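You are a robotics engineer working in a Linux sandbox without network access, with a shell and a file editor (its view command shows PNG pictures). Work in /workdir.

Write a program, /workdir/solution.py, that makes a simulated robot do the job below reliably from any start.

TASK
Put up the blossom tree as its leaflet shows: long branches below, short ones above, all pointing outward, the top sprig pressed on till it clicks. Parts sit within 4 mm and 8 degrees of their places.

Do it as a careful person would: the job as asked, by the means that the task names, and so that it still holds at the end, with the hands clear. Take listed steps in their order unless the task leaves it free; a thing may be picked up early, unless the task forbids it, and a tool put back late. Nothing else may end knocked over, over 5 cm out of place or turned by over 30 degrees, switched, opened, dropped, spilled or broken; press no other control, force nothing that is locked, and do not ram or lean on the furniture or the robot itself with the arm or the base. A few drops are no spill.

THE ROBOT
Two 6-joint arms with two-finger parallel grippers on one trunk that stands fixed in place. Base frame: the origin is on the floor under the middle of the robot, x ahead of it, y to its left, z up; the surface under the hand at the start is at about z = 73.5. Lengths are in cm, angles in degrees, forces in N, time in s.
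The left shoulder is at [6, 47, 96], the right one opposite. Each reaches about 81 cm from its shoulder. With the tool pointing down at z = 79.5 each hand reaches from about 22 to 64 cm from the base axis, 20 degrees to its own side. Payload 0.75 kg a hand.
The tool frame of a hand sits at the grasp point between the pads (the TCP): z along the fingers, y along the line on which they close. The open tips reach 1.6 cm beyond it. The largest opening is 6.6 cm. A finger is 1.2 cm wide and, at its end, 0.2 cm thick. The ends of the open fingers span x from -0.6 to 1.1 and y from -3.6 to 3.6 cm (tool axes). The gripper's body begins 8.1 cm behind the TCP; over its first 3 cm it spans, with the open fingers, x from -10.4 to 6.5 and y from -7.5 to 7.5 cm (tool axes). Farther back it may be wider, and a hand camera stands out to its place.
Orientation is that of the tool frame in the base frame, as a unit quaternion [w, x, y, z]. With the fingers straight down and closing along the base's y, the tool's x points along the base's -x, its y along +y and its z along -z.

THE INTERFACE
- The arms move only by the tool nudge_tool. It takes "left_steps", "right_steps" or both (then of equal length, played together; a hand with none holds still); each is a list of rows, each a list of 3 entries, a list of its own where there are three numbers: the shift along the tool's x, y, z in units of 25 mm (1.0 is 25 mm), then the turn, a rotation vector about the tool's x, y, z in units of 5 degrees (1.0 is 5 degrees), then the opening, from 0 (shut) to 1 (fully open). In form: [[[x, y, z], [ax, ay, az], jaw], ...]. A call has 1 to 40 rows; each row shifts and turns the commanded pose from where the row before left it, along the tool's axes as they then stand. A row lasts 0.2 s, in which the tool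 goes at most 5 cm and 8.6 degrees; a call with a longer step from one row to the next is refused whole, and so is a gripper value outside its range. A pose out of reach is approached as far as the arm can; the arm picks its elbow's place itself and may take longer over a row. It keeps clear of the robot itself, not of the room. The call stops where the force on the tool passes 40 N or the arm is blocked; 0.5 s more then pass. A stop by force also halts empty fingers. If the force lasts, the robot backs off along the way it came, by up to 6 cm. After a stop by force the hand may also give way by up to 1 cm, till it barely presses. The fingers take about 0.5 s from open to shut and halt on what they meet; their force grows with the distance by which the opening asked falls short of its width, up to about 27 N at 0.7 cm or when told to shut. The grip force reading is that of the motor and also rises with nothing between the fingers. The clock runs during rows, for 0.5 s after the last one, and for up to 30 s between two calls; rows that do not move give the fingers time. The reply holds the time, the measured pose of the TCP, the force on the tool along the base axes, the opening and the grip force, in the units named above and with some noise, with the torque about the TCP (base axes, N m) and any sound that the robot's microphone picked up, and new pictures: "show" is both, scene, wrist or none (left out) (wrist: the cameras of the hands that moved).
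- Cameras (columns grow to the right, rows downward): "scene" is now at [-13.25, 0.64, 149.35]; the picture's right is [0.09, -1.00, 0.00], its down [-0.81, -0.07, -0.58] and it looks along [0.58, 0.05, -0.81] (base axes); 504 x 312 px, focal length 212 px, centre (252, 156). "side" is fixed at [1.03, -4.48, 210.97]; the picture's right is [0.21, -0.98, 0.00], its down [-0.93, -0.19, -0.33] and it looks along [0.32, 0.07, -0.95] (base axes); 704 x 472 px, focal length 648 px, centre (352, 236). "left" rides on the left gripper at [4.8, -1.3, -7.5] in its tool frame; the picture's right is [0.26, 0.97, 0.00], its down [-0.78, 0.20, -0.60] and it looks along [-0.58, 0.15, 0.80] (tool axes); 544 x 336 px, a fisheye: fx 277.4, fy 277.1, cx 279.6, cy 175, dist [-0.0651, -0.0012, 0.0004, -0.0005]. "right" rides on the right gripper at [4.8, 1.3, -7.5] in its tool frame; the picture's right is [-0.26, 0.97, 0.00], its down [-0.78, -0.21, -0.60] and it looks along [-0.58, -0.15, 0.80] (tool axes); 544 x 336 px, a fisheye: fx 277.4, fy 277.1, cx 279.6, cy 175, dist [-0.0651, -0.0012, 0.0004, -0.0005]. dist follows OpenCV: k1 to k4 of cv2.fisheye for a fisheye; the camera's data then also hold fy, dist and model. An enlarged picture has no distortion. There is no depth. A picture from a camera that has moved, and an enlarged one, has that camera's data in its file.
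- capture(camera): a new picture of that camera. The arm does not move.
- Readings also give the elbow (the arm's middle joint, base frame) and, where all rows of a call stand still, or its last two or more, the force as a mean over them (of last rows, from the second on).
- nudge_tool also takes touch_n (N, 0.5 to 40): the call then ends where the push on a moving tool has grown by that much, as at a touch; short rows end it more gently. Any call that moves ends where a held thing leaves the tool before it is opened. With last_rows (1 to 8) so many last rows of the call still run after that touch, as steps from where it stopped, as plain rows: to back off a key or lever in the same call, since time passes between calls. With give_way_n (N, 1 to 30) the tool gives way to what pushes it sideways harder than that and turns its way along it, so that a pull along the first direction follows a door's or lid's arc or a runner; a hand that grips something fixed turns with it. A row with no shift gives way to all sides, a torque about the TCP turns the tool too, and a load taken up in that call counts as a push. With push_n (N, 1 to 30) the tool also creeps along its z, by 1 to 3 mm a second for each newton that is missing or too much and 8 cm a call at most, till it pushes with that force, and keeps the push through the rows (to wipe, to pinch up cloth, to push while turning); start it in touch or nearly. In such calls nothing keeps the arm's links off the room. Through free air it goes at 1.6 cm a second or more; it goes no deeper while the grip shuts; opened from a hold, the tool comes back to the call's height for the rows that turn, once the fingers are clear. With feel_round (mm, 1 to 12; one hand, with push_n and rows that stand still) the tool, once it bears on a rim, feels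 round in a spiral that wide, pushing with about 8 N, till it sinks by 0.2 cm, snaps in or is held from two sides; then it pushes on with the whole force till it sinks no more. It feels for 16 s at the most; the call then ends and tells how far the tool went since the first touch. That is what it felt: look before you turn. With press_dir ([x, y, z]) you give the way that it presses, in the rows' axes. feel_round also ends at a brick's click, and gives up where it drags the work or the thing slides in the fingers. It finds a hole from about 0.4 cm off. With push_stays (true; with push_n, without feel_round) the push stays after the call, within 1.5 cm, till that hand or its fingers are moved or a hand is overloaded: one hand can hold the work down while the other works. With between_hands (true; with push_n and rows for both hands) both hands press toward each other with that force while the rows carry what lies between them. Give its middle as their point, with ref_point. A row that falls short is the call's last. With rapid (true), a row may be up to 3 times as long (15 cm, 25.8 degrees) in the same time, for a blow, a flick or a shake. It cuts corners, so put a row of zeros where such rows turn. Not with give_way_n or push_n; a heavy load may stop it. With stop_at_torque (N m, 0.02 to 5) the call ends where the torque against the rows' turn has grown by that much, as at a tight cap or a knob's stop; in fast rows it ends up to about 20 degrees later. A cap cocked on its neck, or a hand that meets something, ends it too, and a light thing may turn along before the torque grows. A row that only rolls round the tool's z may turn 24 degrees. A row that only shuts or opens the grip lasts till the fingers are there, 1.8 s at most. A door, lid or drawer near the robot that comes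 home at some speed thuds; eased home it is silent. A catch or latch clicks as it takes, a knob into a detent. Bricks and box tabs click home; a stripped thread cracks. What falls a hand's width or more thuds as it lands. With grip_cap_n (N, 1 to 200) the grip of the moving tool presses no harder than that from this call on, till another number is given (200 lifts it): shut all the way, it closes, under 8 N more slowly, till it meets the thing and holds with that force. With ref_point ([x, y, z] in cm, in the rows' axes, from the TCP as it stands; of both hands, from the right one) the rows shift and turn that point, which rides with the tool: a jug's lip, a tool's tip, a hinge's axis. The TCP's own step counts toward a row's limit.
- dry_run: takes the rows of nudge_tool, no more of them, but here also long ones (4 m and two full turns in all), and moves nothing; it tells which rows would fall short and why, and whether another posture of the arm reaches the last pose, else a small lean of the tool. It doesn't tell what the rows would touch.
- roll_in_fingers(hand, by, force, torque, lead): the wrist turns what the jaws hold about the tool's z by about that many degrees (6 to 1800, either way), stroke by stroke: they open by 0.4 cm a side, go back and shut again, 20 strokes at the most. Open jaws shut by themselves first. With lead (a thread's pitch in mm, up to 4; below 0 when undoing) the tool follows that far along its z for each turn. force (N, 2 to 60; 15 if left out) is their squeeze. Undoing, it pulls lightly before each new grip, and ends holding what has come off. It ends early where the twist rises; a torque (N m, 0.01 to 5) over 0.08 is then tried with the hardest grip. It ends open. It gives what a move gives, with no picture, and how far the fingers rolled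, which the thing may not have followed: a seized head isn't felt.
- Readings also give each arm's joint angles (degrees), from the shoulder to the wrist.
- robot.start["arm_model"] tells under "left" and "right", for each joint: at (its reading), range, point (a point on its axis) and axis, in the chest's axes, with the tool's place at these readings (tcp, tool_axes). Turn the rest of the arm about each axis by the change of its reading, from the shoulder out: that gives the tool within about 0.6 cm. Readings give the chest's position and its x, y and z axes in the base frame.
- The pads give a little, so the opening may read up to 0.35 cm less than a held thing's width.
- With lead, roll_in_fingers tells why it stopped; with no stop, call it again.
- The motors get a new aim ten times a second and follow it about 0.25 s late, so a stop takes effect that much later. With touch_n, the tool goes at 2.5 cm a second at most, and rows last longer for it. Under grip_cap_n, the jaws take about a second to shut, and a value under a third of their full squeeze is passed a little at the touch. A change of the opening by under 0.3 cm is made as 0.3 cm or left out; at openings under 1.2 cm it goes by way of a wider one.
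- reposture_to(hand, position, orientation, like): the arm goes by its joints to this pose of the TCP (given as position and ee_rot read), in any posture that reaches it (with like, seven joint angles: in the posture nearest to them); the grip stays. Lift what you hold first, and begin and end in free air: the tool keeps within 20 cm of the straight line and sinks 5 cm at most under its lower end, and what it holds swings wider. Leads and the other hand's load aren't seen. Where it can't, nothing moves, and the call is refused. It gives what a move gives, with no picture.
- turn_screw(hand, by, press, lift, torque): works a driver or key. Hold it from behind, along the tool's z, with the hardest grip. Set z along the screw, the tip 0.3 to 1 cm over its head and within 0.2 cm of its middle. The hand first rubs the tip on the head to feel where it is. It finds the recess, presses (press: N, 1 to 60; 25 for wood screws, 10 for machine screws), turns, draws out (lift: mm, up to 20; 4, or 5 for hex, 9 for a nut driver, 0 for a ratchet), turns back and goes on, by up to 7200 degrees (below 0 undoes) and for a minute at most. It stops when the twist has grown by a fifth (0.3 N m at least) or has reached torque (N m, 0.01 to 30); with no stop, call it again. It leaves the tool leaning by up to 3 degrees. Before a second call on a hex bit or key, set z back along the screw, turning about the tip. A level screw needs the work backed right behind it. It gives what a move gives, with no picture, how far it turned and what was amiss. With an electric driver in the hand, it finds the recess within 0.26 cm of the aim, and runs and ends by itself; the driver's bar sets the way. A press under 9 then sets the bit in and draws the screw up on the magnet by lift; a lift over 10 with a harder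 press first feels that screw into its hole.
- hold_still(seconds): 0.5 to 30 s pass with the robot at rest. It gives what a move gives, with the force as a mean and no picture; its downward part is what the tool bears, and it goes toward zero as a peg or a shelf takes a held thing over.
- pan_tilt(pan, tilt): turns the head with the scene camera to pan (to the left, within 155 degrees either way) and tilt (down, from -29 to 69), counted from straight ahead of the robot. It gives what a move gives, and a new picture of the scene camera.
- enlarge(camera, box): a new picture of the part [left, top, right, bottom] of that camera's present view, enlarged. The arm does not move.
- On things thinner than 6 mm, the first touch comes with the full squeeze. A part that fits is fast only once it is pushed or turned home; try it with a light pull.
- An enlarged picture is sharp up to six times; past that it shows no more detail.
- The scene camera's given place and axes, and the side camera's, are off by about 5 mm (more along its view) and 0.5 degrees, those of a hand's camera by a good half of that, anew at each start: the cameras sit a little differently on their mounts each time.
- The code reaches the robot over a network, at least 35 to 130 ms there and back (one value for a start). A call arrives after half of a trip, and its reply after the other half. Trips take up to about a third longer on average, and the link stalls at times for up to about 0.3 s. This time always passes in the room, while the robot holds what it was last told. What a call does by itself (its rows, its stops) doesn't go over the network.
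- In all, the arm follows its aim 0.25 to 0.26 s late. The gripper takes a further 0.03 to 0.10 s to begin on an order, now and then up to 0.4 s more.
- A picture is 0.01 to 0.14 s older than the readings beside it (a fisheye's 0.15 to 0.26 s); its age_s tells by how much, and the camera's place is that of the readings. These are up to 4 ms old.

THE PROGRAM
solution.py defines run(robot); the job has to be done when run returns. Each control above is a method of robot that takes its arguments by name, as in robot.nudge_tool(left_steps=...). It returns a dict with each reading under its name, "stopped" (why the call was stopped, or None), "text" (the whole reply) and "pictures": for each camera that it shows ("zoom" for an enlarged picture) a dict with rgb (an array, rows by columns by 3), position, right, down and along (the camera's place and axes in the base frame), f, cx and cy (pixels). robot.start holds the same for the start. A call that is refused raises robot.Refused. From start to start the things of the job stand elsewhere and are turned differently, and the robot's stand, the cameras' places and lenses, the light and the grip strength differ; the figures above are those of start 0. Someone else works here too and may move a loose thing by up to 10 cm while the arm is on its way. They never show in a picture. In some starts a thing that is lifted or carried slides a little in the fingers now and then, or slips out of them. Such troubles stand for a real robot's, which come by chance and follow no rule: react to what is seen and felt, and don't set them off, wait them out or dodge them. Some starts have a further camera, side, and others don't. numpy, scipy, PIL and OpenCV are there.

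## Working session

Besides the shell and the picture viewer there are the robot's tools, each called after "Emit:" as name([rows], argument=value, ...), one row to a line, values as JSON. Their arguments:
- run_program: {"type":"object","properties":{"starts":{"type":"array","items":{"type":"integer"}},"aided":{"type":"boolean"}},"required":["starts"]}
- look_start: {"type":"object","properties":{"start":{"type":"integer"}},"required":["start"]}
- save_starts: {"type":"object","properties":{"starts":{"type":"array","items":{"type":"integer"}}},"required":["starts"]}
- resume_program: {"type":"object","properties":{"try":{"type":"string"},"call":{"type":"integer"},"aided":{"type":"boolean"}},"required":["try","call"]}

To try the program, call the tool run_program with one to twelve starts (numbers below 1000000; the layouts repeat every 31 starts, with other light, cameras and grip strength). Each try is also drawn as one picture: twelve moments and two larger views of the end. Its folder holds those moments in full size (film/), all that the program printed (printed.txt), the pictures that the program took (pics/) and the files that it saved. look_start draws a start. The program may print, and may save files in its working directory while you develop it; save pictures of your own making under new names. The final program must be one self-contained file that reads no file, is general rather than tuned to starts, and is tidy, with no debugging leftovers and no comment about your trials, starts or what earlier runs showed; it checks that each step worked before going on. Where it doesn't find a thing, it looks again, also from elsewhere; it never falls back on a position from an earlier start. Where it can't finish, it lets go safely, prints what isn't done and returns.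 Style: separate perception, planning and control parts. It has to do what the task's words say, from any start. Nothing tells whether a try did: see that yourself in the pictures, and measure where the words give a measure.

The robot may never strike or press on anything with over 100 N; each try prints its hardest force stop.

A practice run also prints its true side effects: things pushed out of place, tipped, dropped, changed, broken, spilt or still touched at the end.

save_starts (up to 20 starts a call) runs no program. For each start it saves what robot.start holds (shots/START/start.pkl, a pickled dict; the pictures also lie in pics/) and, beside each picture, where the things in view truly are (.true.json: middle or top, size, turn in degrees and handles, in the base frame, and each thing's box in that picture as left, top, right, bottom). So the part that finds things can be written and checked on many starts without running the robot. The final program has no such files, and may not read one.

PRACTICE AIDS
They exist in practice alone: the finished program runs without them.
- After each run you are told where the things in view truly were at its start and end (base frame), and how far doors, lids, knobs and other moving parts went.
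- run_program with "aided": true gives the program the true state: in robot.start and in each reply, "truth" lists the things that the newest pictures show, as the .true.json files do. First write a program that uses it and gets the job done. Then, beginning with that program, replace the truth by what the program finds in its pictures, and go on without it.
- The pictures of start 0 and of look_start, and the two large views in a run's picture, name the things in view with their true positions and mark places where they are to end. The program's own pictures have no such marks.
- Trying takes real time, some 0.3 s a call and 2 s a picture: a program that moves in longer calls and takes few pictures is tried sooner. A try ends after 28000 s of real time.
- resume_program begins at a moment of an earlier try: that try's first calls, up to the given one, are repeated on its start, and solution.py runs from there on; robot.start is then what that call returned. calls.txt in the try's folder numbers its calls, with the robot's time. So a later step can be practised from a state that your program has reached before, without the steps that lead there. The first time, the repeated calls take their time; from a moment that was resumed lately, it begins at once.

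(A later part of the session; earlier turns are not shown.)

```bash
cd /workdir; cat src/g_world.py; cat src/b_arm.py
```

```text
from f_vision import *

SHOT_SLACK, HOME = spread(0.03, 0.1), 0.25
STANDING, IN_SEAT = spread([0.15, 0.15, 0.03], [0.3, 0.3, 1]), spread([0.04, 0.04, 0.4], 1.5)
TABLE = Shape([block([0, -40, TABLE_TOP - BOARD_TOP - 5], [36, 90, 5]), block([45, 0, 40], [12, 120, 60])])
ROBOT = Shape([block([-12, 0, 70], [30, 70, 13.5]), block([-10, 0, 110], [12, 18, 40], 2)])


def twists(F, point):
    """How a point moves and turns for each small step of the frame F along and about its own axes."""
    R = F[:3, :3]
    return np.block([[R, np.cross(R.T, point - F[:3, 3]).T], [np.zeros((3, 3)), R]])


class Body:
    """One thing of the kit, lying in the room or held in a hand."""

    def __init__(self, model):
        self.model = self.form = model
        self.hand, self.grasp, self.sure, self.failures = None, None, False, 0


class Lodging(NamedTuple):
    """A seat that a thing has entered, and how far the thing still stands out of it."""
    index: int
    seat: np.ndarray
    height: float


class Belief:
    """An extended Kalman filter over the joints' offsets, the cameras' mounts and the things' poses."""

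    def __init__(self):
        self.value, self.cov = {}, np.zeros((0, 0))
        for hand in HANDS:
            self.put(("joints", hand), np.zeros(6), np.radians([1.5, 1.5, 1.5, 2.5, 2.5, 2.5]))
            self.put(hand, np.eye(4), spread(0.3, 0.4))
        self.put("scene", np.eye(4), spread([0.5, 0.5, 1.0], 0.5))

    def copy(self):
        twin = Belief.__new__(Belief)
        twin.value, twin.cov = dict(self.value), self.cov.copy()
        return twin

    def span(self, key):
        first = 6 * list(self.value).index(key)
        return slice(first, first + 6)

    def put(self, key, value, sigma):
        """Set a part of the state anew; a body's doubt is about its middle, in the axes of the room or of its hand."""
        if key not in self.value:
            self.cov = np.pad(self.cov, (0, 6))
        self.value[key] = value
        at = self.span(key)
        self.cov[at], self.cov[:, at] = 0, 0
        self.loosen(key, sigma)

    def loosen(self, key, sigma, pivot=None):
        """Add doubt; a body may turn about a point of its own."""
        at, L = self.span(key), np.eye(6)
        if pivot is not None:
            L = twists(pose(p=apply(self.value[key], pivot)), apply(self.value[key], key.model.shape.middle))
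        self.cov[at, at] += (L * np.square(sigma)) @ L.T

    def drop(self, key):
        at = self.span(key)
        self.cov = np.delete(np.delete(self.cov, at, 0), at, 1)
        del self.value[key]

    def nudge(self, step):
        for key, s in zip(list(self.value), step.reshape(-1, 6)):
            T = self.value[key]
            if isinstance(key, Body):
                self.value[key] = moved(T, s, apply(T, key.model.shape.middle))
            else:
                self.value[key] = T + s if T.ndim == 1 else T @ pose(rot(s[3:]), s[:3])

    def tool(self, hand, joints):
        return forward(hand, joints[hand] + self.value["joints", hand])

    def camera(self, view):
        base = self.tool(view.camera, view.joints) @ camera_mount(view.camera) if view.camera in HANDS else view.given
        return base @ self.value[view.camera] @ self.value.get(view, np.eye(4))

    def place(self, body, joints):
        return self.value[body] if body.hand is None else self.tool(body.hand, joints) @ self.value[body]

    def swing(self, body, joints, point):
        """How a point that rides on the body moves and turns in the room with each part of the state."""
        middle, A = apply(self.place(body, joints), body.model.shape.middle), np.zeros((6, len(self.cov)))
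        A[:, self.span(body)] = twists(pose(self.tool(body.hand, joints)[:3, :3] if body.hand else None, middle), point)
        if body.hand:
            A[:, self.span(("joints", body.hand))] = jacobian(body.hand, joints[body.hand] + self.value["joints", body.hand], point)
        return A

    def sway(self, view, body):
        """The same for the body's middle as the view's camera sees it."""
        middle = apply(self.place(body, view.joints), body.model.shape.middle)
        A = self.swing(body, view.joints, middle)
        for key in (view.camera, view):
            if key in self.value:
                A[:, self.span(key)] = -twists(self.camera(view), middle)
        if view.camera in HANDS:
            A[:, self.span(("joints", view.camera))] -= jacobian(view.camera, view.joints[view.camera] + self.value["joints", view.camera], middle)
        return A

    def doubt(self, A):
        """The size, in cm and in degrees, of the error of a pose that changes with the state as A tells."""
        variance = np.diag(A @ self.cov @ A.T)
        return np.sqrt(variance[:3].sum()), np.degrees(np.sqrt(variance[3:].sum()))

    def hand_to(self, body, hand, joints):
        """From now on the body rides in that hand, or rests in the room."""
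        T, at = self.place(body, joints), self.span(body)
        middle, F = apply(T, body.model.shape.middle), np.eye(len(self.cov))
        F[at] = self.swing(body, joints, middle)
        if hand:
            tool = self.tool(hand, joints)
            F[at, self.span(("joints", hand))] -= jacobian(hand, joints[hand] + self.value["joints", hand], middle)
            F[at], T = np.kron(np.eye(2), tool[:3, :3].T) @ F[at], inv(tool) @ T
        self.value[body], self.cov, body.hand = T, F @ self.cov @ F.T, hand
        self.loosen(body, spread(0.02, 0.1))

    def tie(self, body, host, seat, sigma):
        """Set a body on a seat of its host, so that it shares the host's doubt."""
        self.value[body], F = self.value[host] @ seat, np.eye(len(self.cov))
        F[self.span(body)] = self.swing(host, None, apply(self.value[body], body.model.shape.middle))
        self.cov = F @ self.cov @ F.T
        self.loosen(body, sigma, np.zeros(3))

    def trace(self, pairs, guesses, reaches=(0.2, 0.12, 0.08)):
        """Fit outlines for pairs of (view, body, test of what hides it), starting from guessed poses of the bodies.

        Returns the new belief, and for each pair the lengths of edge matched and open to view."""
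        new = self.copy()
        views = list(dict.fromkeys(pair[0] for pair in pairs))
        for view in views:
            new.put(view, np.eye(4), SHOT_SLACK)
        prior, total = np.linalg.inv(new.cov), np.zeros(len(new.cov))
        for reach in (None, *reaches):
            marks = [reach and view.edges(body.form, inv(new.camera(view)) @ new.place(body, view.joints), reach, hides)
                     for view, body, hides in pairs]
            for _ in range(3):
                H, g, lengths = prior.copy(), prior @ total, []
                for (view, body, _), mark in zip(pairs, marks):
                    camera, T = new.camera(view), new.place(body, view.joints)
                    if reach:
                        h, slope, length = edge_terms(view, camera, T, body.model, mark, reach)
                        lengths.append(length)
                    else:
                        goal, middle = camera @ inv(self.camera(view)) @ guesses[body], body.model.shape.middle
                        h = np.diag(spread(0.02, 0.2) ** -2)
                        slope = h @ np.r_[apply(T, middle) - apply(goal, middle), rotvec(T[:3, :3] @ goal[:3, :3].T)]
                    A = new.sway(view, body)
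                    H, g = H + A.T @ h @ A, g + A.T @ slope
                step = -np.linalg.solve(H, g)
                new.nudge(step)
                total += step
        new.cov = np.linalg.inv(H)
        for view in views:
            new.drop(view)
        return new, np.array(lengths)


class Room:
    """All that is known: the belief, the things, how far the tree is built, and the arms' latest readings."""

    def __init__(self):
        self.belief, self.joints, self.openings = Belief(), {}, {}
        self.board, self.pot, self.trunk = Body(BOARD), Body(POT), Body(TRUNK)
        self.parts, self.mounted, self.planted, self.clicked = [], {}, False, False

    def known(self, body):
        return body in self.belief.value

    def place(self, body):
        return self.belief.place(body, self.joints)

    def middle(self, body):
        return apply(self.place(body), body.model.shape.middle)

    def posture(self, hand):
        return self.joints[hand] + self.belief.value["joints", hand]

    def tool(self, hand):
        return forward(hand, self.posture(hand))

    def load(self, hand):
        return next((body for body in [self.trunk] + self.parts if body.hand == hand), None)

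    def held(self):
        return self.load("left") or self.load("right")

    def loose(self):
        return [part for part in self.parts if part.hand is None and not self.lodging(part)]

    def host(self, model):
        return self.pot if model is TRUNK else self.trunk

    def due(self):
        """The kind of part that the leaflet asks for next; None once the tree stands."""
        return next((model for index, (model, _) in enumerate(PLACES) if index not in self.mounted), None) if self.planted else TRUNK

    def missing(self):
        """The kinds of which fewer have been made out than the tree needs."""
        wanted = [model for index, (model, _) in enumerate(PLACES) if index not in self.mounted]
        lacking = {model for model in wanted if sum(part.sure and part.model is model for part in self.parts) < wanted.count(model)}
        return lacking | {body.model for body in (self.pot, self.trunk) if not self.known(body)}

    def free_seats(self, model):
        """The seats, by number, that are open to this kind of part, in its host's frame."""
        if model is TRUNK:
            return {} if self.planted else dict(enumerate(TRUNK_SEATS))
        return {index: seat for index, (kind, seat) in enumerate(PLACES) if self.planted and kind is model and index not in self.mounted}

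    def lodging(self, body):
        """The free seat in or just over which a thing has been let go, if any."""
        host = self.host(body.model)
        if body.hand is None and self.known(body) and self.known(host):
            T = inv(self.place(host)) @ self.place(body)
            for index, seat in self.free_seats(body.model).items():
                seat = seat @ turn(2, yaw_of(T) * (body.model is SPRIG))
                offset = apply(inv(seat), T[:3, 3])
                if norm(offset[:2]) < 0.7 and -1 < offset[2] < DEPTH[body.model.name] + 2 and apart(T, seat)[1] < 15:
                    return Lodging(index, seat, offset[2])
        return None

    def book(self):
        """Count the things as done that are known to be home in their seats."""
        for body in [self.trunk] + [part for part in self.parts if part.sure]:
            at = self.lodging(body)
            if at and at.height < HOME and body is self.trunk:
                self.planted = True
            elif at and at.height < HOME and (self.clicked or body.model is not SPRIG):
                self.mounted[at.index] = at.seat
                self.forget(body)

    def doubt(self, index):
        """Take a mounted part for one that has yet to be seen in its seat."""
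        seat = self.mounted.pop(index)
        return self.add(PLACES[index][0], self.place(self.trunk) @ seat, IN_SEAT)

    def plugged(self, body):
        """Whether a thing's peg stands in a hole: of a holder, of the pot or of the trunk."""
        hosts = [(BLOCKS, self.place(self.board))] + self.things([body, "mounted", *self.parts])
        peg = apply(self.place(body), TIPS[body.model.name] + np.outer([0, 1], UP))
        return clearance(hosts, np.c_[peg, [0, 0]]) < -0.1

    def add(self, model, T, sigma):
        self.parts.append(Body(model))
        self.belief.put(self.parts[-1], T, sigma)
        return self.parts[-1]

    def forget(self, body):
        if self.known(body):
            self.belief.drop(body)
        body.hand, body.sure, self.parts = None, False, [part for part in self.parts if part is not body]

    def things(self, without=(), joints=None):
        """Shapes and poses of the kit."""
        bodies = [body for body in [self.pot, self.trunk] + self.parts if self.known(body) and body not in without]
        things = [(body.model.shape, self.belief.place(body, joints or self.joints)) for body in bodies]
        if self.known(self.trunk) and "mounted" not in without:
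            things += [(PLACES[index][0].shape, self.place(self.trunk) @ seat) for index, seat in self.mounted.items()]
        return things

    def furniture(self, sunk=0.0):
        board = self.place(self.board)
        return [(BOARD.shape, board @ shift(z=-sunk)), (TABLE, board @ shift(z=-sunk)), (BLOCKS, board), (LEAFLET, board), (ROBOT, np.eye(4))]

    def limbs(self, hands=HANDS, joints=None, openings=None):
        """Shapes and poses of the hands and the arms, as they are or as they were at these readings."""
        postures = {hand: (joints or self.joints)[hand] + self.belief.value["joints", hand] for hand in hands}
        return ([(gripper((openings or self.openings)[hand]), forward(hand, q)) for hand, q in postures.items()]
                + [(arm_shape(hand, q), np.eye(4)) for hand, q in postures.items()])

    def obstacles(self, hand, without=()):
        return self.things([self.load(hand), *without]) + self.furniture() + self.limbs([OTHER[hand]])

    def gap(self, model, T, without=()):
        """How far a part that lies so stays from the rest of the kit."""
        return clearance(self.things(without), carry(T, model.shape.balls))

    def floor_gap(self, model, T):
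        """Height of the lowest point over the pot, the board or the table, for each pose of a stack."""
        balls = carry(inv(self.place(self.board)) @ T, model.shape.balls)
        floor = np.where((np.abs(balls[..., :2]) < BOARD_HALF).all(-1), 0, TABLE_TOP - BOARD_TOP)
        if model is not POT and self.known(self.pot):
            floor[(np.abs(apply(inv(self.place(self.pot)) @ T, model.shape.balls[:, :3])[..., :2]) < 5).all(-1)] = MOSS_TOP
        return (balls[..., 2] - balls[..., 3] - floor).min(-1)
from a_math import *

HANDS = ("left", "right")
OTHER = {"left": "right", "right": "left"}
SIDE = {"left": 1.0, "right": -1.0}
SHOULDER = {hand: np.array([6.0, 47.0 * SIDE[hand], 96.0]) for hand in HANDS}
UPPER_ARM, FOREARM, WRIST_TO_TCP, KINK = np.hypot(30, 5.96), 30.0, 19.97, np.arctan2(5.96, 30)
JOINT_LOW = np.radians([-171, -100, 27, -170, -100, -170])
JOINT_HIGH = np.radians([171, 68, 165, 170, 121, 170])
FULL_OPENING = 6.6


def chain(hand, q):
    """Tool pose, joint axes and points on them, for one or many sets of joint angles."""
    q, s = np.asarray(q, float), -SIDE[hand]
    A = spin(2, s * q[..., 0])
    B = A @ spin(1, q[..., 1] + q[..., 2])
    C = B @ spin(2, s * q[..., 3])
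    R = C @ spin(1, q[..., 4]) @ spin(2, s * q[..., 5])
    elbow = SHOULDER[hand] + UPPER_ARM * (A @ spin(1, q[..., 1] + KINK))[..., 2]
    wrist = elbow + FOREARM * B[..., 2]
    T = np.zeros(q.shape[:-1] + (4, 4))
    T[..., :3, :3], T[..., :3, 3], T[..., 3, 3] = R, wrist + WRIST_TO_TCP * R[..., 2], 1
    shoulder = np.broadcast_to(SHOULDER[hand], elbow.shape)
    axes = np.stack([s * A[..., 2], A[..., 1], A[..., 1], s * B[..., 2], C[..., 1], s * R[..., 2]], -2)
    return T, axes, np.stack([shoulder, shoulder, elbow, wrist, wrist, wrist], -2)


def forward(hand, q):
    return chain(hand, q)[0]


def jacobian(hand, q, point):
    """Shift of a point that rides on the tool, and turn of the tool, for each joint."""
    _, axes, points = chain(hand, q)
    return np.c_[np.cross(axes, point - points), axes].T


def inverse(hand, T):
    """Both wrist postures (axis -2) for one or many tool poses; out of reach, the elbow is straight."""
    s = -SIDE[hand]
    w = T[..., :3, 3] - WRIST_TO_TCP * T[..., :3, 2] - SHOULDER[hand]
    heading = np.arctan2(w[..., 1], w[..., 0])
    bend = np.arccos(np.clip(((w * w).sum(-1) - UPPER_ARM ** 2 - FOREARM ** 2) / (2 * UPPER_ARM * FOREARM), -1, 1))
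    lean = (np.arctan2(np.hypot(w[..., 0], w[..., 1]), w[..., 2])
            - np.arctan2(FOREARM * np.sin(bend), UPPER_ARM + FOREARM * np.cos(bend)))
    M = np.swapaxes(spin(2, heading) @ spin(1, lean + bend), -1, -2) @ T[..., :3, :3]
    q = np.stack([s * heading, lean - KINK, bend + KINK, s * np.arctan2(M[..., 1, 2], M[..., 0, 2]),
                  np.arccos(np.clip(M[..., 2, 2], -1, 1)), s * np.arctan2(M[..., 2, 1], -M[..., 2, 0])], -1)
    return np.stack([q, wrap(q * [1, 1, 1, 1, -1, 1] + [0, 0, 0, np.pi, 0, np.pi])], -2)


def nearest_posture(hand, T, like):
    """The joint angles for tool poses T that lie nearest to the angles `like`."""
    like = np.asarray(like)[..., None, :]
    both = like + wrap(inverse(hand, T) - like)
    cost = np.abs(both - like).sum(-1)
    return np.where((cost[..., 0] <= cost[..., 1])[..., None], both[..., 0, :], both[..., 1, :])


def in_range(q, degrees_over=0.0):
    return ((q > JOINT_LOW - np.radians(degrees_over)) & (q < JOINT_HIGH + np.radians(degrees_over))).all(-1)


def camera_mount(hand):
    """Where a hand's camera nominally sits in the tool frame."""
    s = SIDE[hand]
    return frame([4.8, -1.28 * s, -7.48], [-0.5776, 0.153 * s, 0.8018], [0.2566 * s, 0.9665, 0])
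```

```bash
cd /workdir; cat src/m_skills.py
```

```text
from l_plan import *

PARKED = {hand: inverse(hand, frame([30, 46 * SIDE[hand], 110], [0.2, 0, -1], [-1, 0, 0]))[0] for hand in HANDS}
IN_HAND, SLID = spread(0.1, 1.5), spread([0.6, 0.6, 0.05], [0.3, 0.3, 3])
PRESS_FORCES = (5, 9, 13, 17, 21, 25, 29)


def grip_force(model, grasp):
    """Blossoms, and the sprig's thin cap, are held lightly."""
    return LIGHT_GRIP if grasp.rough or model is SPRIG else FULL_GRIP


class Moves:
    """Moves the arms through the room, and the hands' cameras to where they see."""

    def __init__(self, robot):
        self.room = Room()
        self.robot = Link(robot, self.room)
        self.arms = {hand: Arm(self.robot, self.room, hand) for hand in HANDS}
        self.eyes, self.planner = Eyes(self.robot, self.room), Planner(self.room)

    def reach(self, hand, opening=0.0):
        room, load, bounds = self.room, self.room.load(hand), None
        span, A = room.belief.span(("joints", hand)), np.zeros((6, len(room.belief.cov)))
        A[:, span] = jacobian(hand, room.posture(hand), room.tool(hand)[:3, 3])
        margin = np.clip(2 * room.belief.doubt(A)[0] - 1.5, 0, 3)
        if load:
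            middle, edge = apply(room.belief.value[load], [load.model.shape.middle]), room.place(room.board)[0, 3] - BOARD_HALF[0]
            load, bounds = carry(room.belief.value[load], load.model.shape.balls), lambda T: apply(T, middle)[..., 0, 0] - edge + SAFE_GAP
        return Reach(hand, room.obstacles(hand), max(opening, room.openings[hand]), load, bounds, margin)

    def in_the_way(self, hand, postures):
        """Whether the other arm stands too near to these postures."""
        room, load = self.room, self.room.load(hand)
        load = load and carry(room.belief.value[load], load.model.shape.balls)
        return Reach(hand, room.limbs([OTHER[hand]]), FULL_OPENING, load).gap(np.array(postures), 5.0).min() < 3

    def route(self, hand, q, opening=0.0):
        arm = self.arms[hand]
        if arm.adrift:
            arm.anchor()
        return self.reach(hand, opening).route(arm.q, q)

    def run(self, hand, path, rest=1):
        """Follow a route; an arm that stalls on the way, as it may with a straight wrist, sets out anew."""
        arm, loaded, goal = self.arms[hand], self.room.load(hand), path[-1]
        for _ in range(3):
            arm.follow(path, 0.7 if loaded else 1.0, rest, corners=True)
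            self.room.belief.loosen(("joints", hand), np.full(6, np.radians(0.05) * min(travel(path[0], goal) / 30, 1)))
            if self.emptied(hand):
                raise Setback(f"the {loaded.model.name} has slipped out of the {hand} hand")
            if apart(arm.tool, forward(hand, goal))[0] < 2 and np.abs(arm.q - goal).max() < 0.3:
                return
            arm.adrift = True
            if abs(arm.q[4]) > 0.1 or not (path := self.route(hand, goal, arm.asked)):
                break
        raise Setback(f"the {hand} arm did not get where it was sent")

    def emptied(self, hand):
        return self.room.load(hand) and self.room.openings[hand] < 0.25

    def go(self, hand, q, opening=0.0, also=()):
        """Bring an arm to a posture; the other one is parked first if it stands in the way of it, or of the postures to come."""
        idle = not self.room.load(OTHER[hand])
        path = None if idle and self.in_the_way(hand, [q, *also]) else self.route(hand, q, opening)
        if path is None and idle:
            self.park(OTHER[hand])
            path = self.route(hand, q, opening)
        if path is None:
            raise Setback(f"the {hand} arm finds no free way")
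        self.run(hand, path)

    def park(self, hand):
        if travel(self.arms[hand].q, PARKED[hand]) > 5:
            path = self.route(hand, PARKED[hand])
            if path is None:
                raise Setback(f"the {hand} arm finds no way back")
            self.run(hand, path)

    def swing_aside(self):
        """Raise both hands from where they start, and swing them out of the view."""
        for hand, arm in self.arms.items():
            arm.anchor()
            raised = nearest_posture(hand, shift(z=max(0, 108 - arm.tool[2, 3])) @ arm.tool, arm.q)
            arm.follow([arm.q, raised, PARKED[hand]], corners=True)

    def retreat(self, hand):
        """Take a hand straight out of a tight spot: upward with a load, else the way its fingers point."""
        arm, load = self.arms[hand], self.room.load(hand)
        if not load and arm.asked == 0:
            arm.grip(self.room.openings[hand] + PLAY)
        reach = self.reach(hand)
        if reach.gap(arm.q) < 0.8:
            goals = [shift(z=LIFT) @ arm.tool, shift(z=LIFT / 2) @ arm.tool @ shift(z=-BACK / 2), arm.tool @ shift(z=-BACK)]
            paths = [line(hand, arm.q, goal) for goal in goals]
            gains = [reach.gap(path[1:]).mean() - 9 * (not in_range(path[-1], 2)) for path in paths] + np.eye(3)[0 if load else 2] * 0.3
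            if gains.max() > reach.gap(arm.q):
                arm.follow(paths[gains.argmax()], free=False)

    def face(self, hand, points, used, **options):
        """Bring a hand's camera to where it sees the points from a new side, which is added to those used."""
        room, arm = self.room, self.arms[hand]
        reach = self.reach(hand, FULL_OPENING)
        for q in reach.viewpoints(arm.q, points, room.obstacles(hand), used, **options):
            path = self.route(hand, q, FULL_OPENING)
            if path:
                arm.asked = FULL_OPENING if reach.gap(arm.q) > 1 else arm.asked
                self.run(hand, path, rest=2)
                used.append(unit(self.eyes.eye(hand)[:3, 3] - points.mean(0)))
                return True
        return False

    def marks(self, body):
        return apply(self.room.place(body), LANDMARKS[body.model.name])

    def shoot(self, cameras, centre, radius):
        return [view for camera in cameras for view in self.eyes.shoot(camera, centre, radius)]

    def picture(self, cameras, body):
        shape = body.model.shape
        return self.shoot(cameras, self.room.middle(body), 0.5 * (shape.high - shape.low).max() + 2.5)


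class Skills(Moves):
    """Picks parts up, passes them from hand to hand, lays them down, and sets them in."""

    def come_up(self, hand, body, grasp, q):
        """Go to a posture a little way off a thing, and come up to it under the camera's eye."""
        room, arm, pads = self.room, self.arms[hand], apply(inv(grasp.tool), grasp.point)
        arm.asked = grasp.width + PLAY
        self.go(hand, q, arm.asked, [nearest_posture(hand, room.place(body) @ grasp.tool, q)])
        views = self.picture([hand] + [body.hand] * bool(body.hand), body)
        if not self.eyes.track(views, {body: spread(0.2, 1.5)}) and max(self.eyes.presence(views, body, paint) for paint in (None, "bloom")) < 0.5:
            raise Setback(f"the {body.model.name} is not where it was")
        goal = room.place(body) @ grasp.tool
        far, angle = apart(arm.tool, goal @ shift(z=-BACK), pads)
        if far > 1.5 or angle > 12:
            raise Setback(f"the {body.model.name} has moved")
        arm.slide(goal @ shift(z=-2.4))
        arm.settle(goal @ shift(z=-2.4), -goal[:3, 2], pads, 0.2)
        arm.slide(goal, free=False, slack=0.8)

    def poke(self, pick):
        """Push a lying part along with the fingertips; where it really ends has to be seen afterwards."""
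        arm, body = self.arms[pick.hand], pick.body
        body.sure = False
        self.come_up(pick.hand, body, pick.grasp, pick.posture)
        arm.slide(pose(p=pick.stroke) @ arm.tool, 0.4, free=False, slack=2.0)
        self.room.belief.put(body, pick.end, spread([2, 2, 0.3], [10, 10, 25]))
        arm.slide(arm.tool @ shift(z=-BACK), 1.0, free=False, slack=2.0)

    def fetch(self, hand, body, grasp, q, gently=False):
        """Come up to a thing and shut the fingers on it; a gentle grip that keeps ending too wide will do as a rough one."""
        room, arm = self.room, self.arms[hand]
        self.come_up(hand, body, grasp, q)
        held = arm.grip(0, LIGHT_GRIP if gently else grip_force(body.model, grasp))
        widest = max(grasp.width, KNOB_WIDTH - 0.2) + 0.25 if gently else grasp.width + 0.6
        if gently and held >= widest and len(self.planner.missed(body)) > 1:
            grasp = grasp._replace(width=held, rough=True)
        if not (0.4 < held if grasp.rough else 0.45 * grasp.width < held < widest):
            self.let_go(hand, grasp)
            raise Setback(f"the fingers missed the {body.model.name}")
        if not body.hand:
            room.belief.value[body] = pose(p=-arm.tool[:3, 1] * apply(inv(arm.tool) @ room.place(body), grasp.point)[1]) @ room.place(body)
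        room.belief.hand_to(body, hand, room.joints)
        room.belief.loosen(body, spread(0.3, 8) if grasp.rough else spread(0.15, 4), grasp.point)
        body.grasp, body.failures = grasp, 0

    def let_go(self, hand, grasp):
        arm = self.arms[hand]
        if body := self.room.load(hand):
            self.room.belief.hand_to(body, None, self.room.joints)
        arm.grip(grasp.width + PLAY)
        arm.slide(arm.tool @ shift(z=-BACK), 1.0, free=False, slack=2.0)

    def squeeze(self, body):
        self.arms[body.hand].grip(0, grip_force(body.model, body.grasp))

    def draw_out(self, body):
        """Ease a lightly held peg out of its hole; held off its axis it would wedge, so then it is rocked on the way."""
        room, hand, name = self.room, body.hand, body.model.name
        arm, start, axis = self.arms[hand], room.place(body), unit(np.cross(UP, body.grasp.point)) * (norm(body.grasp.point[:2]) > 0.5)
        sway = 0.25 * norm(axis) * unit((arm.tool[:3, 3] - SHOULDER[hand]) * [1, 1, 0])
        try:
            for heights in np.linspace(0, DEPTH[name] + 1.4, 121 if axis.any() else 11)[1:].reshape(5, -1):
                phases = 2 * np.pi * np.linspace(0, 1, len(heights) + 1)[1:]
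                rocked = [moved(np.eye(4), np.r_[height * UP, axis * np.radians(2 + 3 * np.sin(2 * phase))], TIPS[name] + UP)
                          for height, phase in zip(heights, phases)]
                tools = [pose(p=sway * np.sin(3 * phase)) @ start @ T @ inv(room.belief.value[body]) for T, phase in zip(rocked, phases)]
                arm.glide(along(hand, arm.q, tools), tools[-1], 1.3, free=False)
            self.squeeze(body)
            self.measure(body)
            if room.plugged(body):
                raise Setback(f"the {name} sticks in its hole")
        except Setback:
            if room.plugged(body):
                arm.relax()
                body.sure = False
                self.let_go(hand, body.grasp)
            raise

    def pick_up(self, pick):
        arm, body, plugged = self.arms[pick.hand], pick.body, self.room.plugged(pick.body)
        self.planner.misses.append((self.room.middle(body), pick.grasp.site))
        body.sure = False
        self.fetch(pick.hand, body, pick.grasp, pick.posture, gently=plugged)
        if plugged:
            self.draw_out(body)
        else:
            arm.slide(shift(z=LIFT) @ arm.tool, 0.8, rest=2, free=False, slack=1.5)
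            self.measure(body)
        self.planner.misses.pop()

    def measure(self, body):
        """Learn how a part lies in the hand: with that hand's camera, and with the other's if that is not enough."""
        hand, used = body.hand, []
        for attempt in range(4):
            if self.emptied(hand):
                break
            helped = attempt > 0 and self.face(OTHER[hand], self.marks(body), used, rise=(0, 80))
            if attempt > 0 and not helped:
                self.go(hand, self.planner.waiting_place(body))
            body.sure = self.eyes.track(self.picture([OTHER[hand]] * helped + [hand, "scene"], body), {body: IN_HAND})
            if body.sure:
                return
        raise Setback(f"the {body.model.name} can't be made out in the hand")

    def hand_over(self, body, grasp, offered, poised):
        giver, taker, given = body.hand, OTHER[body.hand], body.grasp
        self.go(giver, offered)
        self.fetch(taker, body, grasp, nearest_posture(taker, self.room.place(body) @ grasp.tool @ shift(z=-BACK), poised))
        body.sure = False
        self.let_go(giver, given)
        if not self.eyes.track(self.picture([giver, taker, "scene"], body), {body: 2 * IN_HAND}):
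            self.measure(body)
        body.sure = True

    def lay_down(self, body):
        room, hand = self.room, body.hand
        self.go(hand, self.planner.resting_place(body))
        self.eyes.track(self.picture([hand, "scene"], body), {body: IN_HAND})
        arm, fingers = self.arms[hand], carry(room.tool(hand), gripper(body.grasp.width + PLAY).balls)
        drop = min(room.floor_gap(body.model, room.place(body)[None])[0], (fingers[:, 2] - fingers[:, 3]).min() - BOARD_TOP)
        arm.slide(shift(z=-drop) @ arm.tool, free=False, slack=LIFT)
        body.sure = False
        self.let_go(hand, body.grasp)

    def slide_tree(self, pick, move):
        """Slide the pot over the board, holding it by the trunk; the soft arm trails, and is led on by as much."""
        room, arm = self.room, self.arms[pick.hand]
        seat, height = inv(room.place(room.pot)) @ room.place(room.trunk), room.place(room.pot)[2, 3]
        self.fetch(pick.hand, room.trunk, pick.grasp, pick.posture)
        try:
            goal = move @ arm.tool
            arm.slide(goal, 0.4, free=False, slack=4.0)
            arm.slide(pose(p=(goal - arm.tool)[:3, 3] * [0.8, 0.8, 0]) @ goal, 0.4, free=False, slack=6.0)
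        finally:
            arm.relax()
            self.let_go(pick.hand, pick.grasp)
            pot = room.place(room.trunk) @ inv(seat)
            room.belief.put(room.pot, upright([[*pot[:2, 3], height, yaw_of(pot)]])[0], SLID)
            room.belief.tie(room.trunk, room.pot, seat, STANDING)
        if not self.eyes.track(self.picture([pick.hand, "scene"], room.trunk), dict.fromkeys([room.trunk, room.pot], STANDING)):
            raise Setback("the tree is not where it was slid to")

    def over(self, body, seat, height):
        """The tool pose that holds a part at that height over its seat."""
        return self.room.place(self.room.host(body.model)) @ seat @ shift(z=height) @ inv(self.room.belief.value[body])

    def offset(self, body, seat):
        """Where a part's tip is, from where it will be once the part is seated."""
        tip = TIPS[body.model.name]
        return apply(inv(self.room.place(self.room.host(body.model)) @ seat) @ self.room.place(body), tip) - tip

    def mouth(self, body, seat):
        return apply(self.room.place(self.room.host(body.model)) @ seat, TIPS[body.model.name]) + DEPTH[body.model.name] * UP

    def compare(self, body, seat):
        """Look at a part and its seat together, with all cameras; True if both were seen."""
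        views = self.shoot([*HANDS, "scene"], self.mouth(body, seat) + UP, 10 if body.model is TRUNK else 6.5)
        if body.hand is None:
            return self.eyes.track_in_seat(views, body, seat)
        return self.eyes.track(views, {body: IN_HAND, self.room.host(body.model): STANDING})

    def attend(self, watcher, body, seat):
        """Move a hand's camera about until a part and its seat are seen together; if they aren't, the arms' offsets are in doubt too."""
        mouth = self.mouth(body, seat)
        points, used = mouth + np.outer([-0.8, 0.2, 1.2, 2.2, 3.2][body.model is TRUNK:], UP), [unit(self.eyes.eye(OTHER[watcher])[:3, 3] - mouth)]
        for _ in range(3):
            self.face(watcher, points, used, distance=(14, 22), rise=(10, 50))
            if self.compare(body, seat):
                return
        for hand in HANDS:
            self.room.belief.loosen(("joints", hand), np.full(6, np.radians(0.5)))
        raise Setback(f"the {body.model.name} and its seat can't be made out together")

    def enter(self, body, seat):
        """From over its seat, lower a part's tip into the mouth; True if it went in."""
        arm, depth = self.arms[body.hand], DEPTH[body.model.name]
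        high = self.over(body, seat, depth + 0.7)
        far, angle = apart(arm.tool, high)
        if far > 2.5 or angle > 12:
            raise Setback(f"the {body.model.name} or its seat has moved")
        arm.slide(high, 0.4, slack=2.0)
        if not self.compare(body, seat):
            self.attend(OTHER[body.hand], body, seat)
        low = self.over(body, seat, depth + 0.3)
        arm.slide(low, 0.4, slack=2.0)
        arm.settle(low, UP, apply(self.room.belief.value[body], TIPS[body.model.name]), 0.07)
        for deep in (0.7, 1.2):
            arm.slide(self.over(body, seat, depth - deep), 0.3, rest=2, free=False, slack=2.0)
            self.compare(body, seat)
            if self.inside(body, seat, 0.3, 0.35) or not self.inside(body, seat, 0.1, 0.2):
                break
        return self.inside(body, seat, 0.3, 0.35)

    def inside(self, body, seat, deep, wide):
        """Whether a part's tip is that deep under the mouth of its seat, and within that distance of its axis."""
        offset = self.offset(body, seat)
        return offset[2] < DEPTH[body.model.name] - deep and norm(offset[:2]) < wide

    def push_home(self, body, seat):
        for height in (-0.15, -0.4, -0.7):
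            self.arms[body.hand].slide(self.over(body, seat, height), 0.3, rest=2, free=False, slack=3.0)
            if self.offset(body, seat)[2] < 0.2:
                return
            self.compare(body, seat)

    def press(self, body, seat):
        """Press the sprig down, harder step by step and keeping it straight, till it clicks."""
        arm, goal, lean = self.arms[body.hand], self.over(body, seat, 0), np.zeros(6)
        tip = self.room.place(body)[:3, 3]
        for force in PRESS_FORCES:
            sunk = -self.offset(body, seat)[2]
            if self.room.clicked or sunk > 0.7:
                break
            if force > LIGHT_GRIP:
                arm.grip(0, 1.2 * force)
            straight = nearest_posture(body.hand, shift(z=-sunk) @ goal, arm.q)
            lean += 0.7 * (straight - arm.q)
            arm.follow([arm.q, straight + lean], rest=3, free=False, force=(tip, -force * UP))
        arm.relax((tip, -2 * UP))

    def fix(self, body, seat):
        """Bring a part that has entered its seat home, let go of it, and see that it sits."""
        room, hand = self.room, body.hand
        try:
            self.push_home(body, seat)
            if body.model is SPRIG and self.inside(body, seat, 0.6, 0.4):
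                self.press(body, seat)
        finally:
            if self.inside(body, seat, 0.6, 0.8):
                body.sure, body.failures = False, 0
                self.let_go(hand, body.grasp)
        if body.hand:
            raise Setback(f"the {body.model.name} does not go down")
        if not self.compare(body, seat):
            self.attend(OTHER[hand], body, seat)
        body.sure = True
        room.book()
        if room.lodging(body):
            raise Setback(f"the {body.model.name} is not home yet")

    def revisit(self, body, watcher):
        """See whether, and how deep, a part sits in the seat where it was last."""
        try:
            self.attend(watcher, body, self.room.lodging(body).seat)
        except Setback:
            body.failures += 1
            if body.failures > 2:
                self.room.forget(body)
            raise
        body.sure = True
        self.room.book()

    def push_in(self, pick):
        """Grip a part that stands out of its seat, and bring it home."""
        seat = self.room.lodging(pick.body).seat
        pick.body.sure = False
        self.fetch(pick.hand, pick.body, pick.grasp, pick.posture)
        self.fix(pick.body, seat)

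    def insert(self, body, seat, q):
        """Set a part into its seat, while the other hand's camera looks on."""
        self.go(body.hand, q, also=[nearest_posture(body.hand, self.over(body, seat, 0), q)])
        self.attend(OTHER[body.hand], body, seat)
        self.room.clicked = False
        if not any(self.enter(body, seat) for _ in range(4)):
            raise Setback(f"the {body.model.name} does not go in")
        self.fix(body, seat)
```

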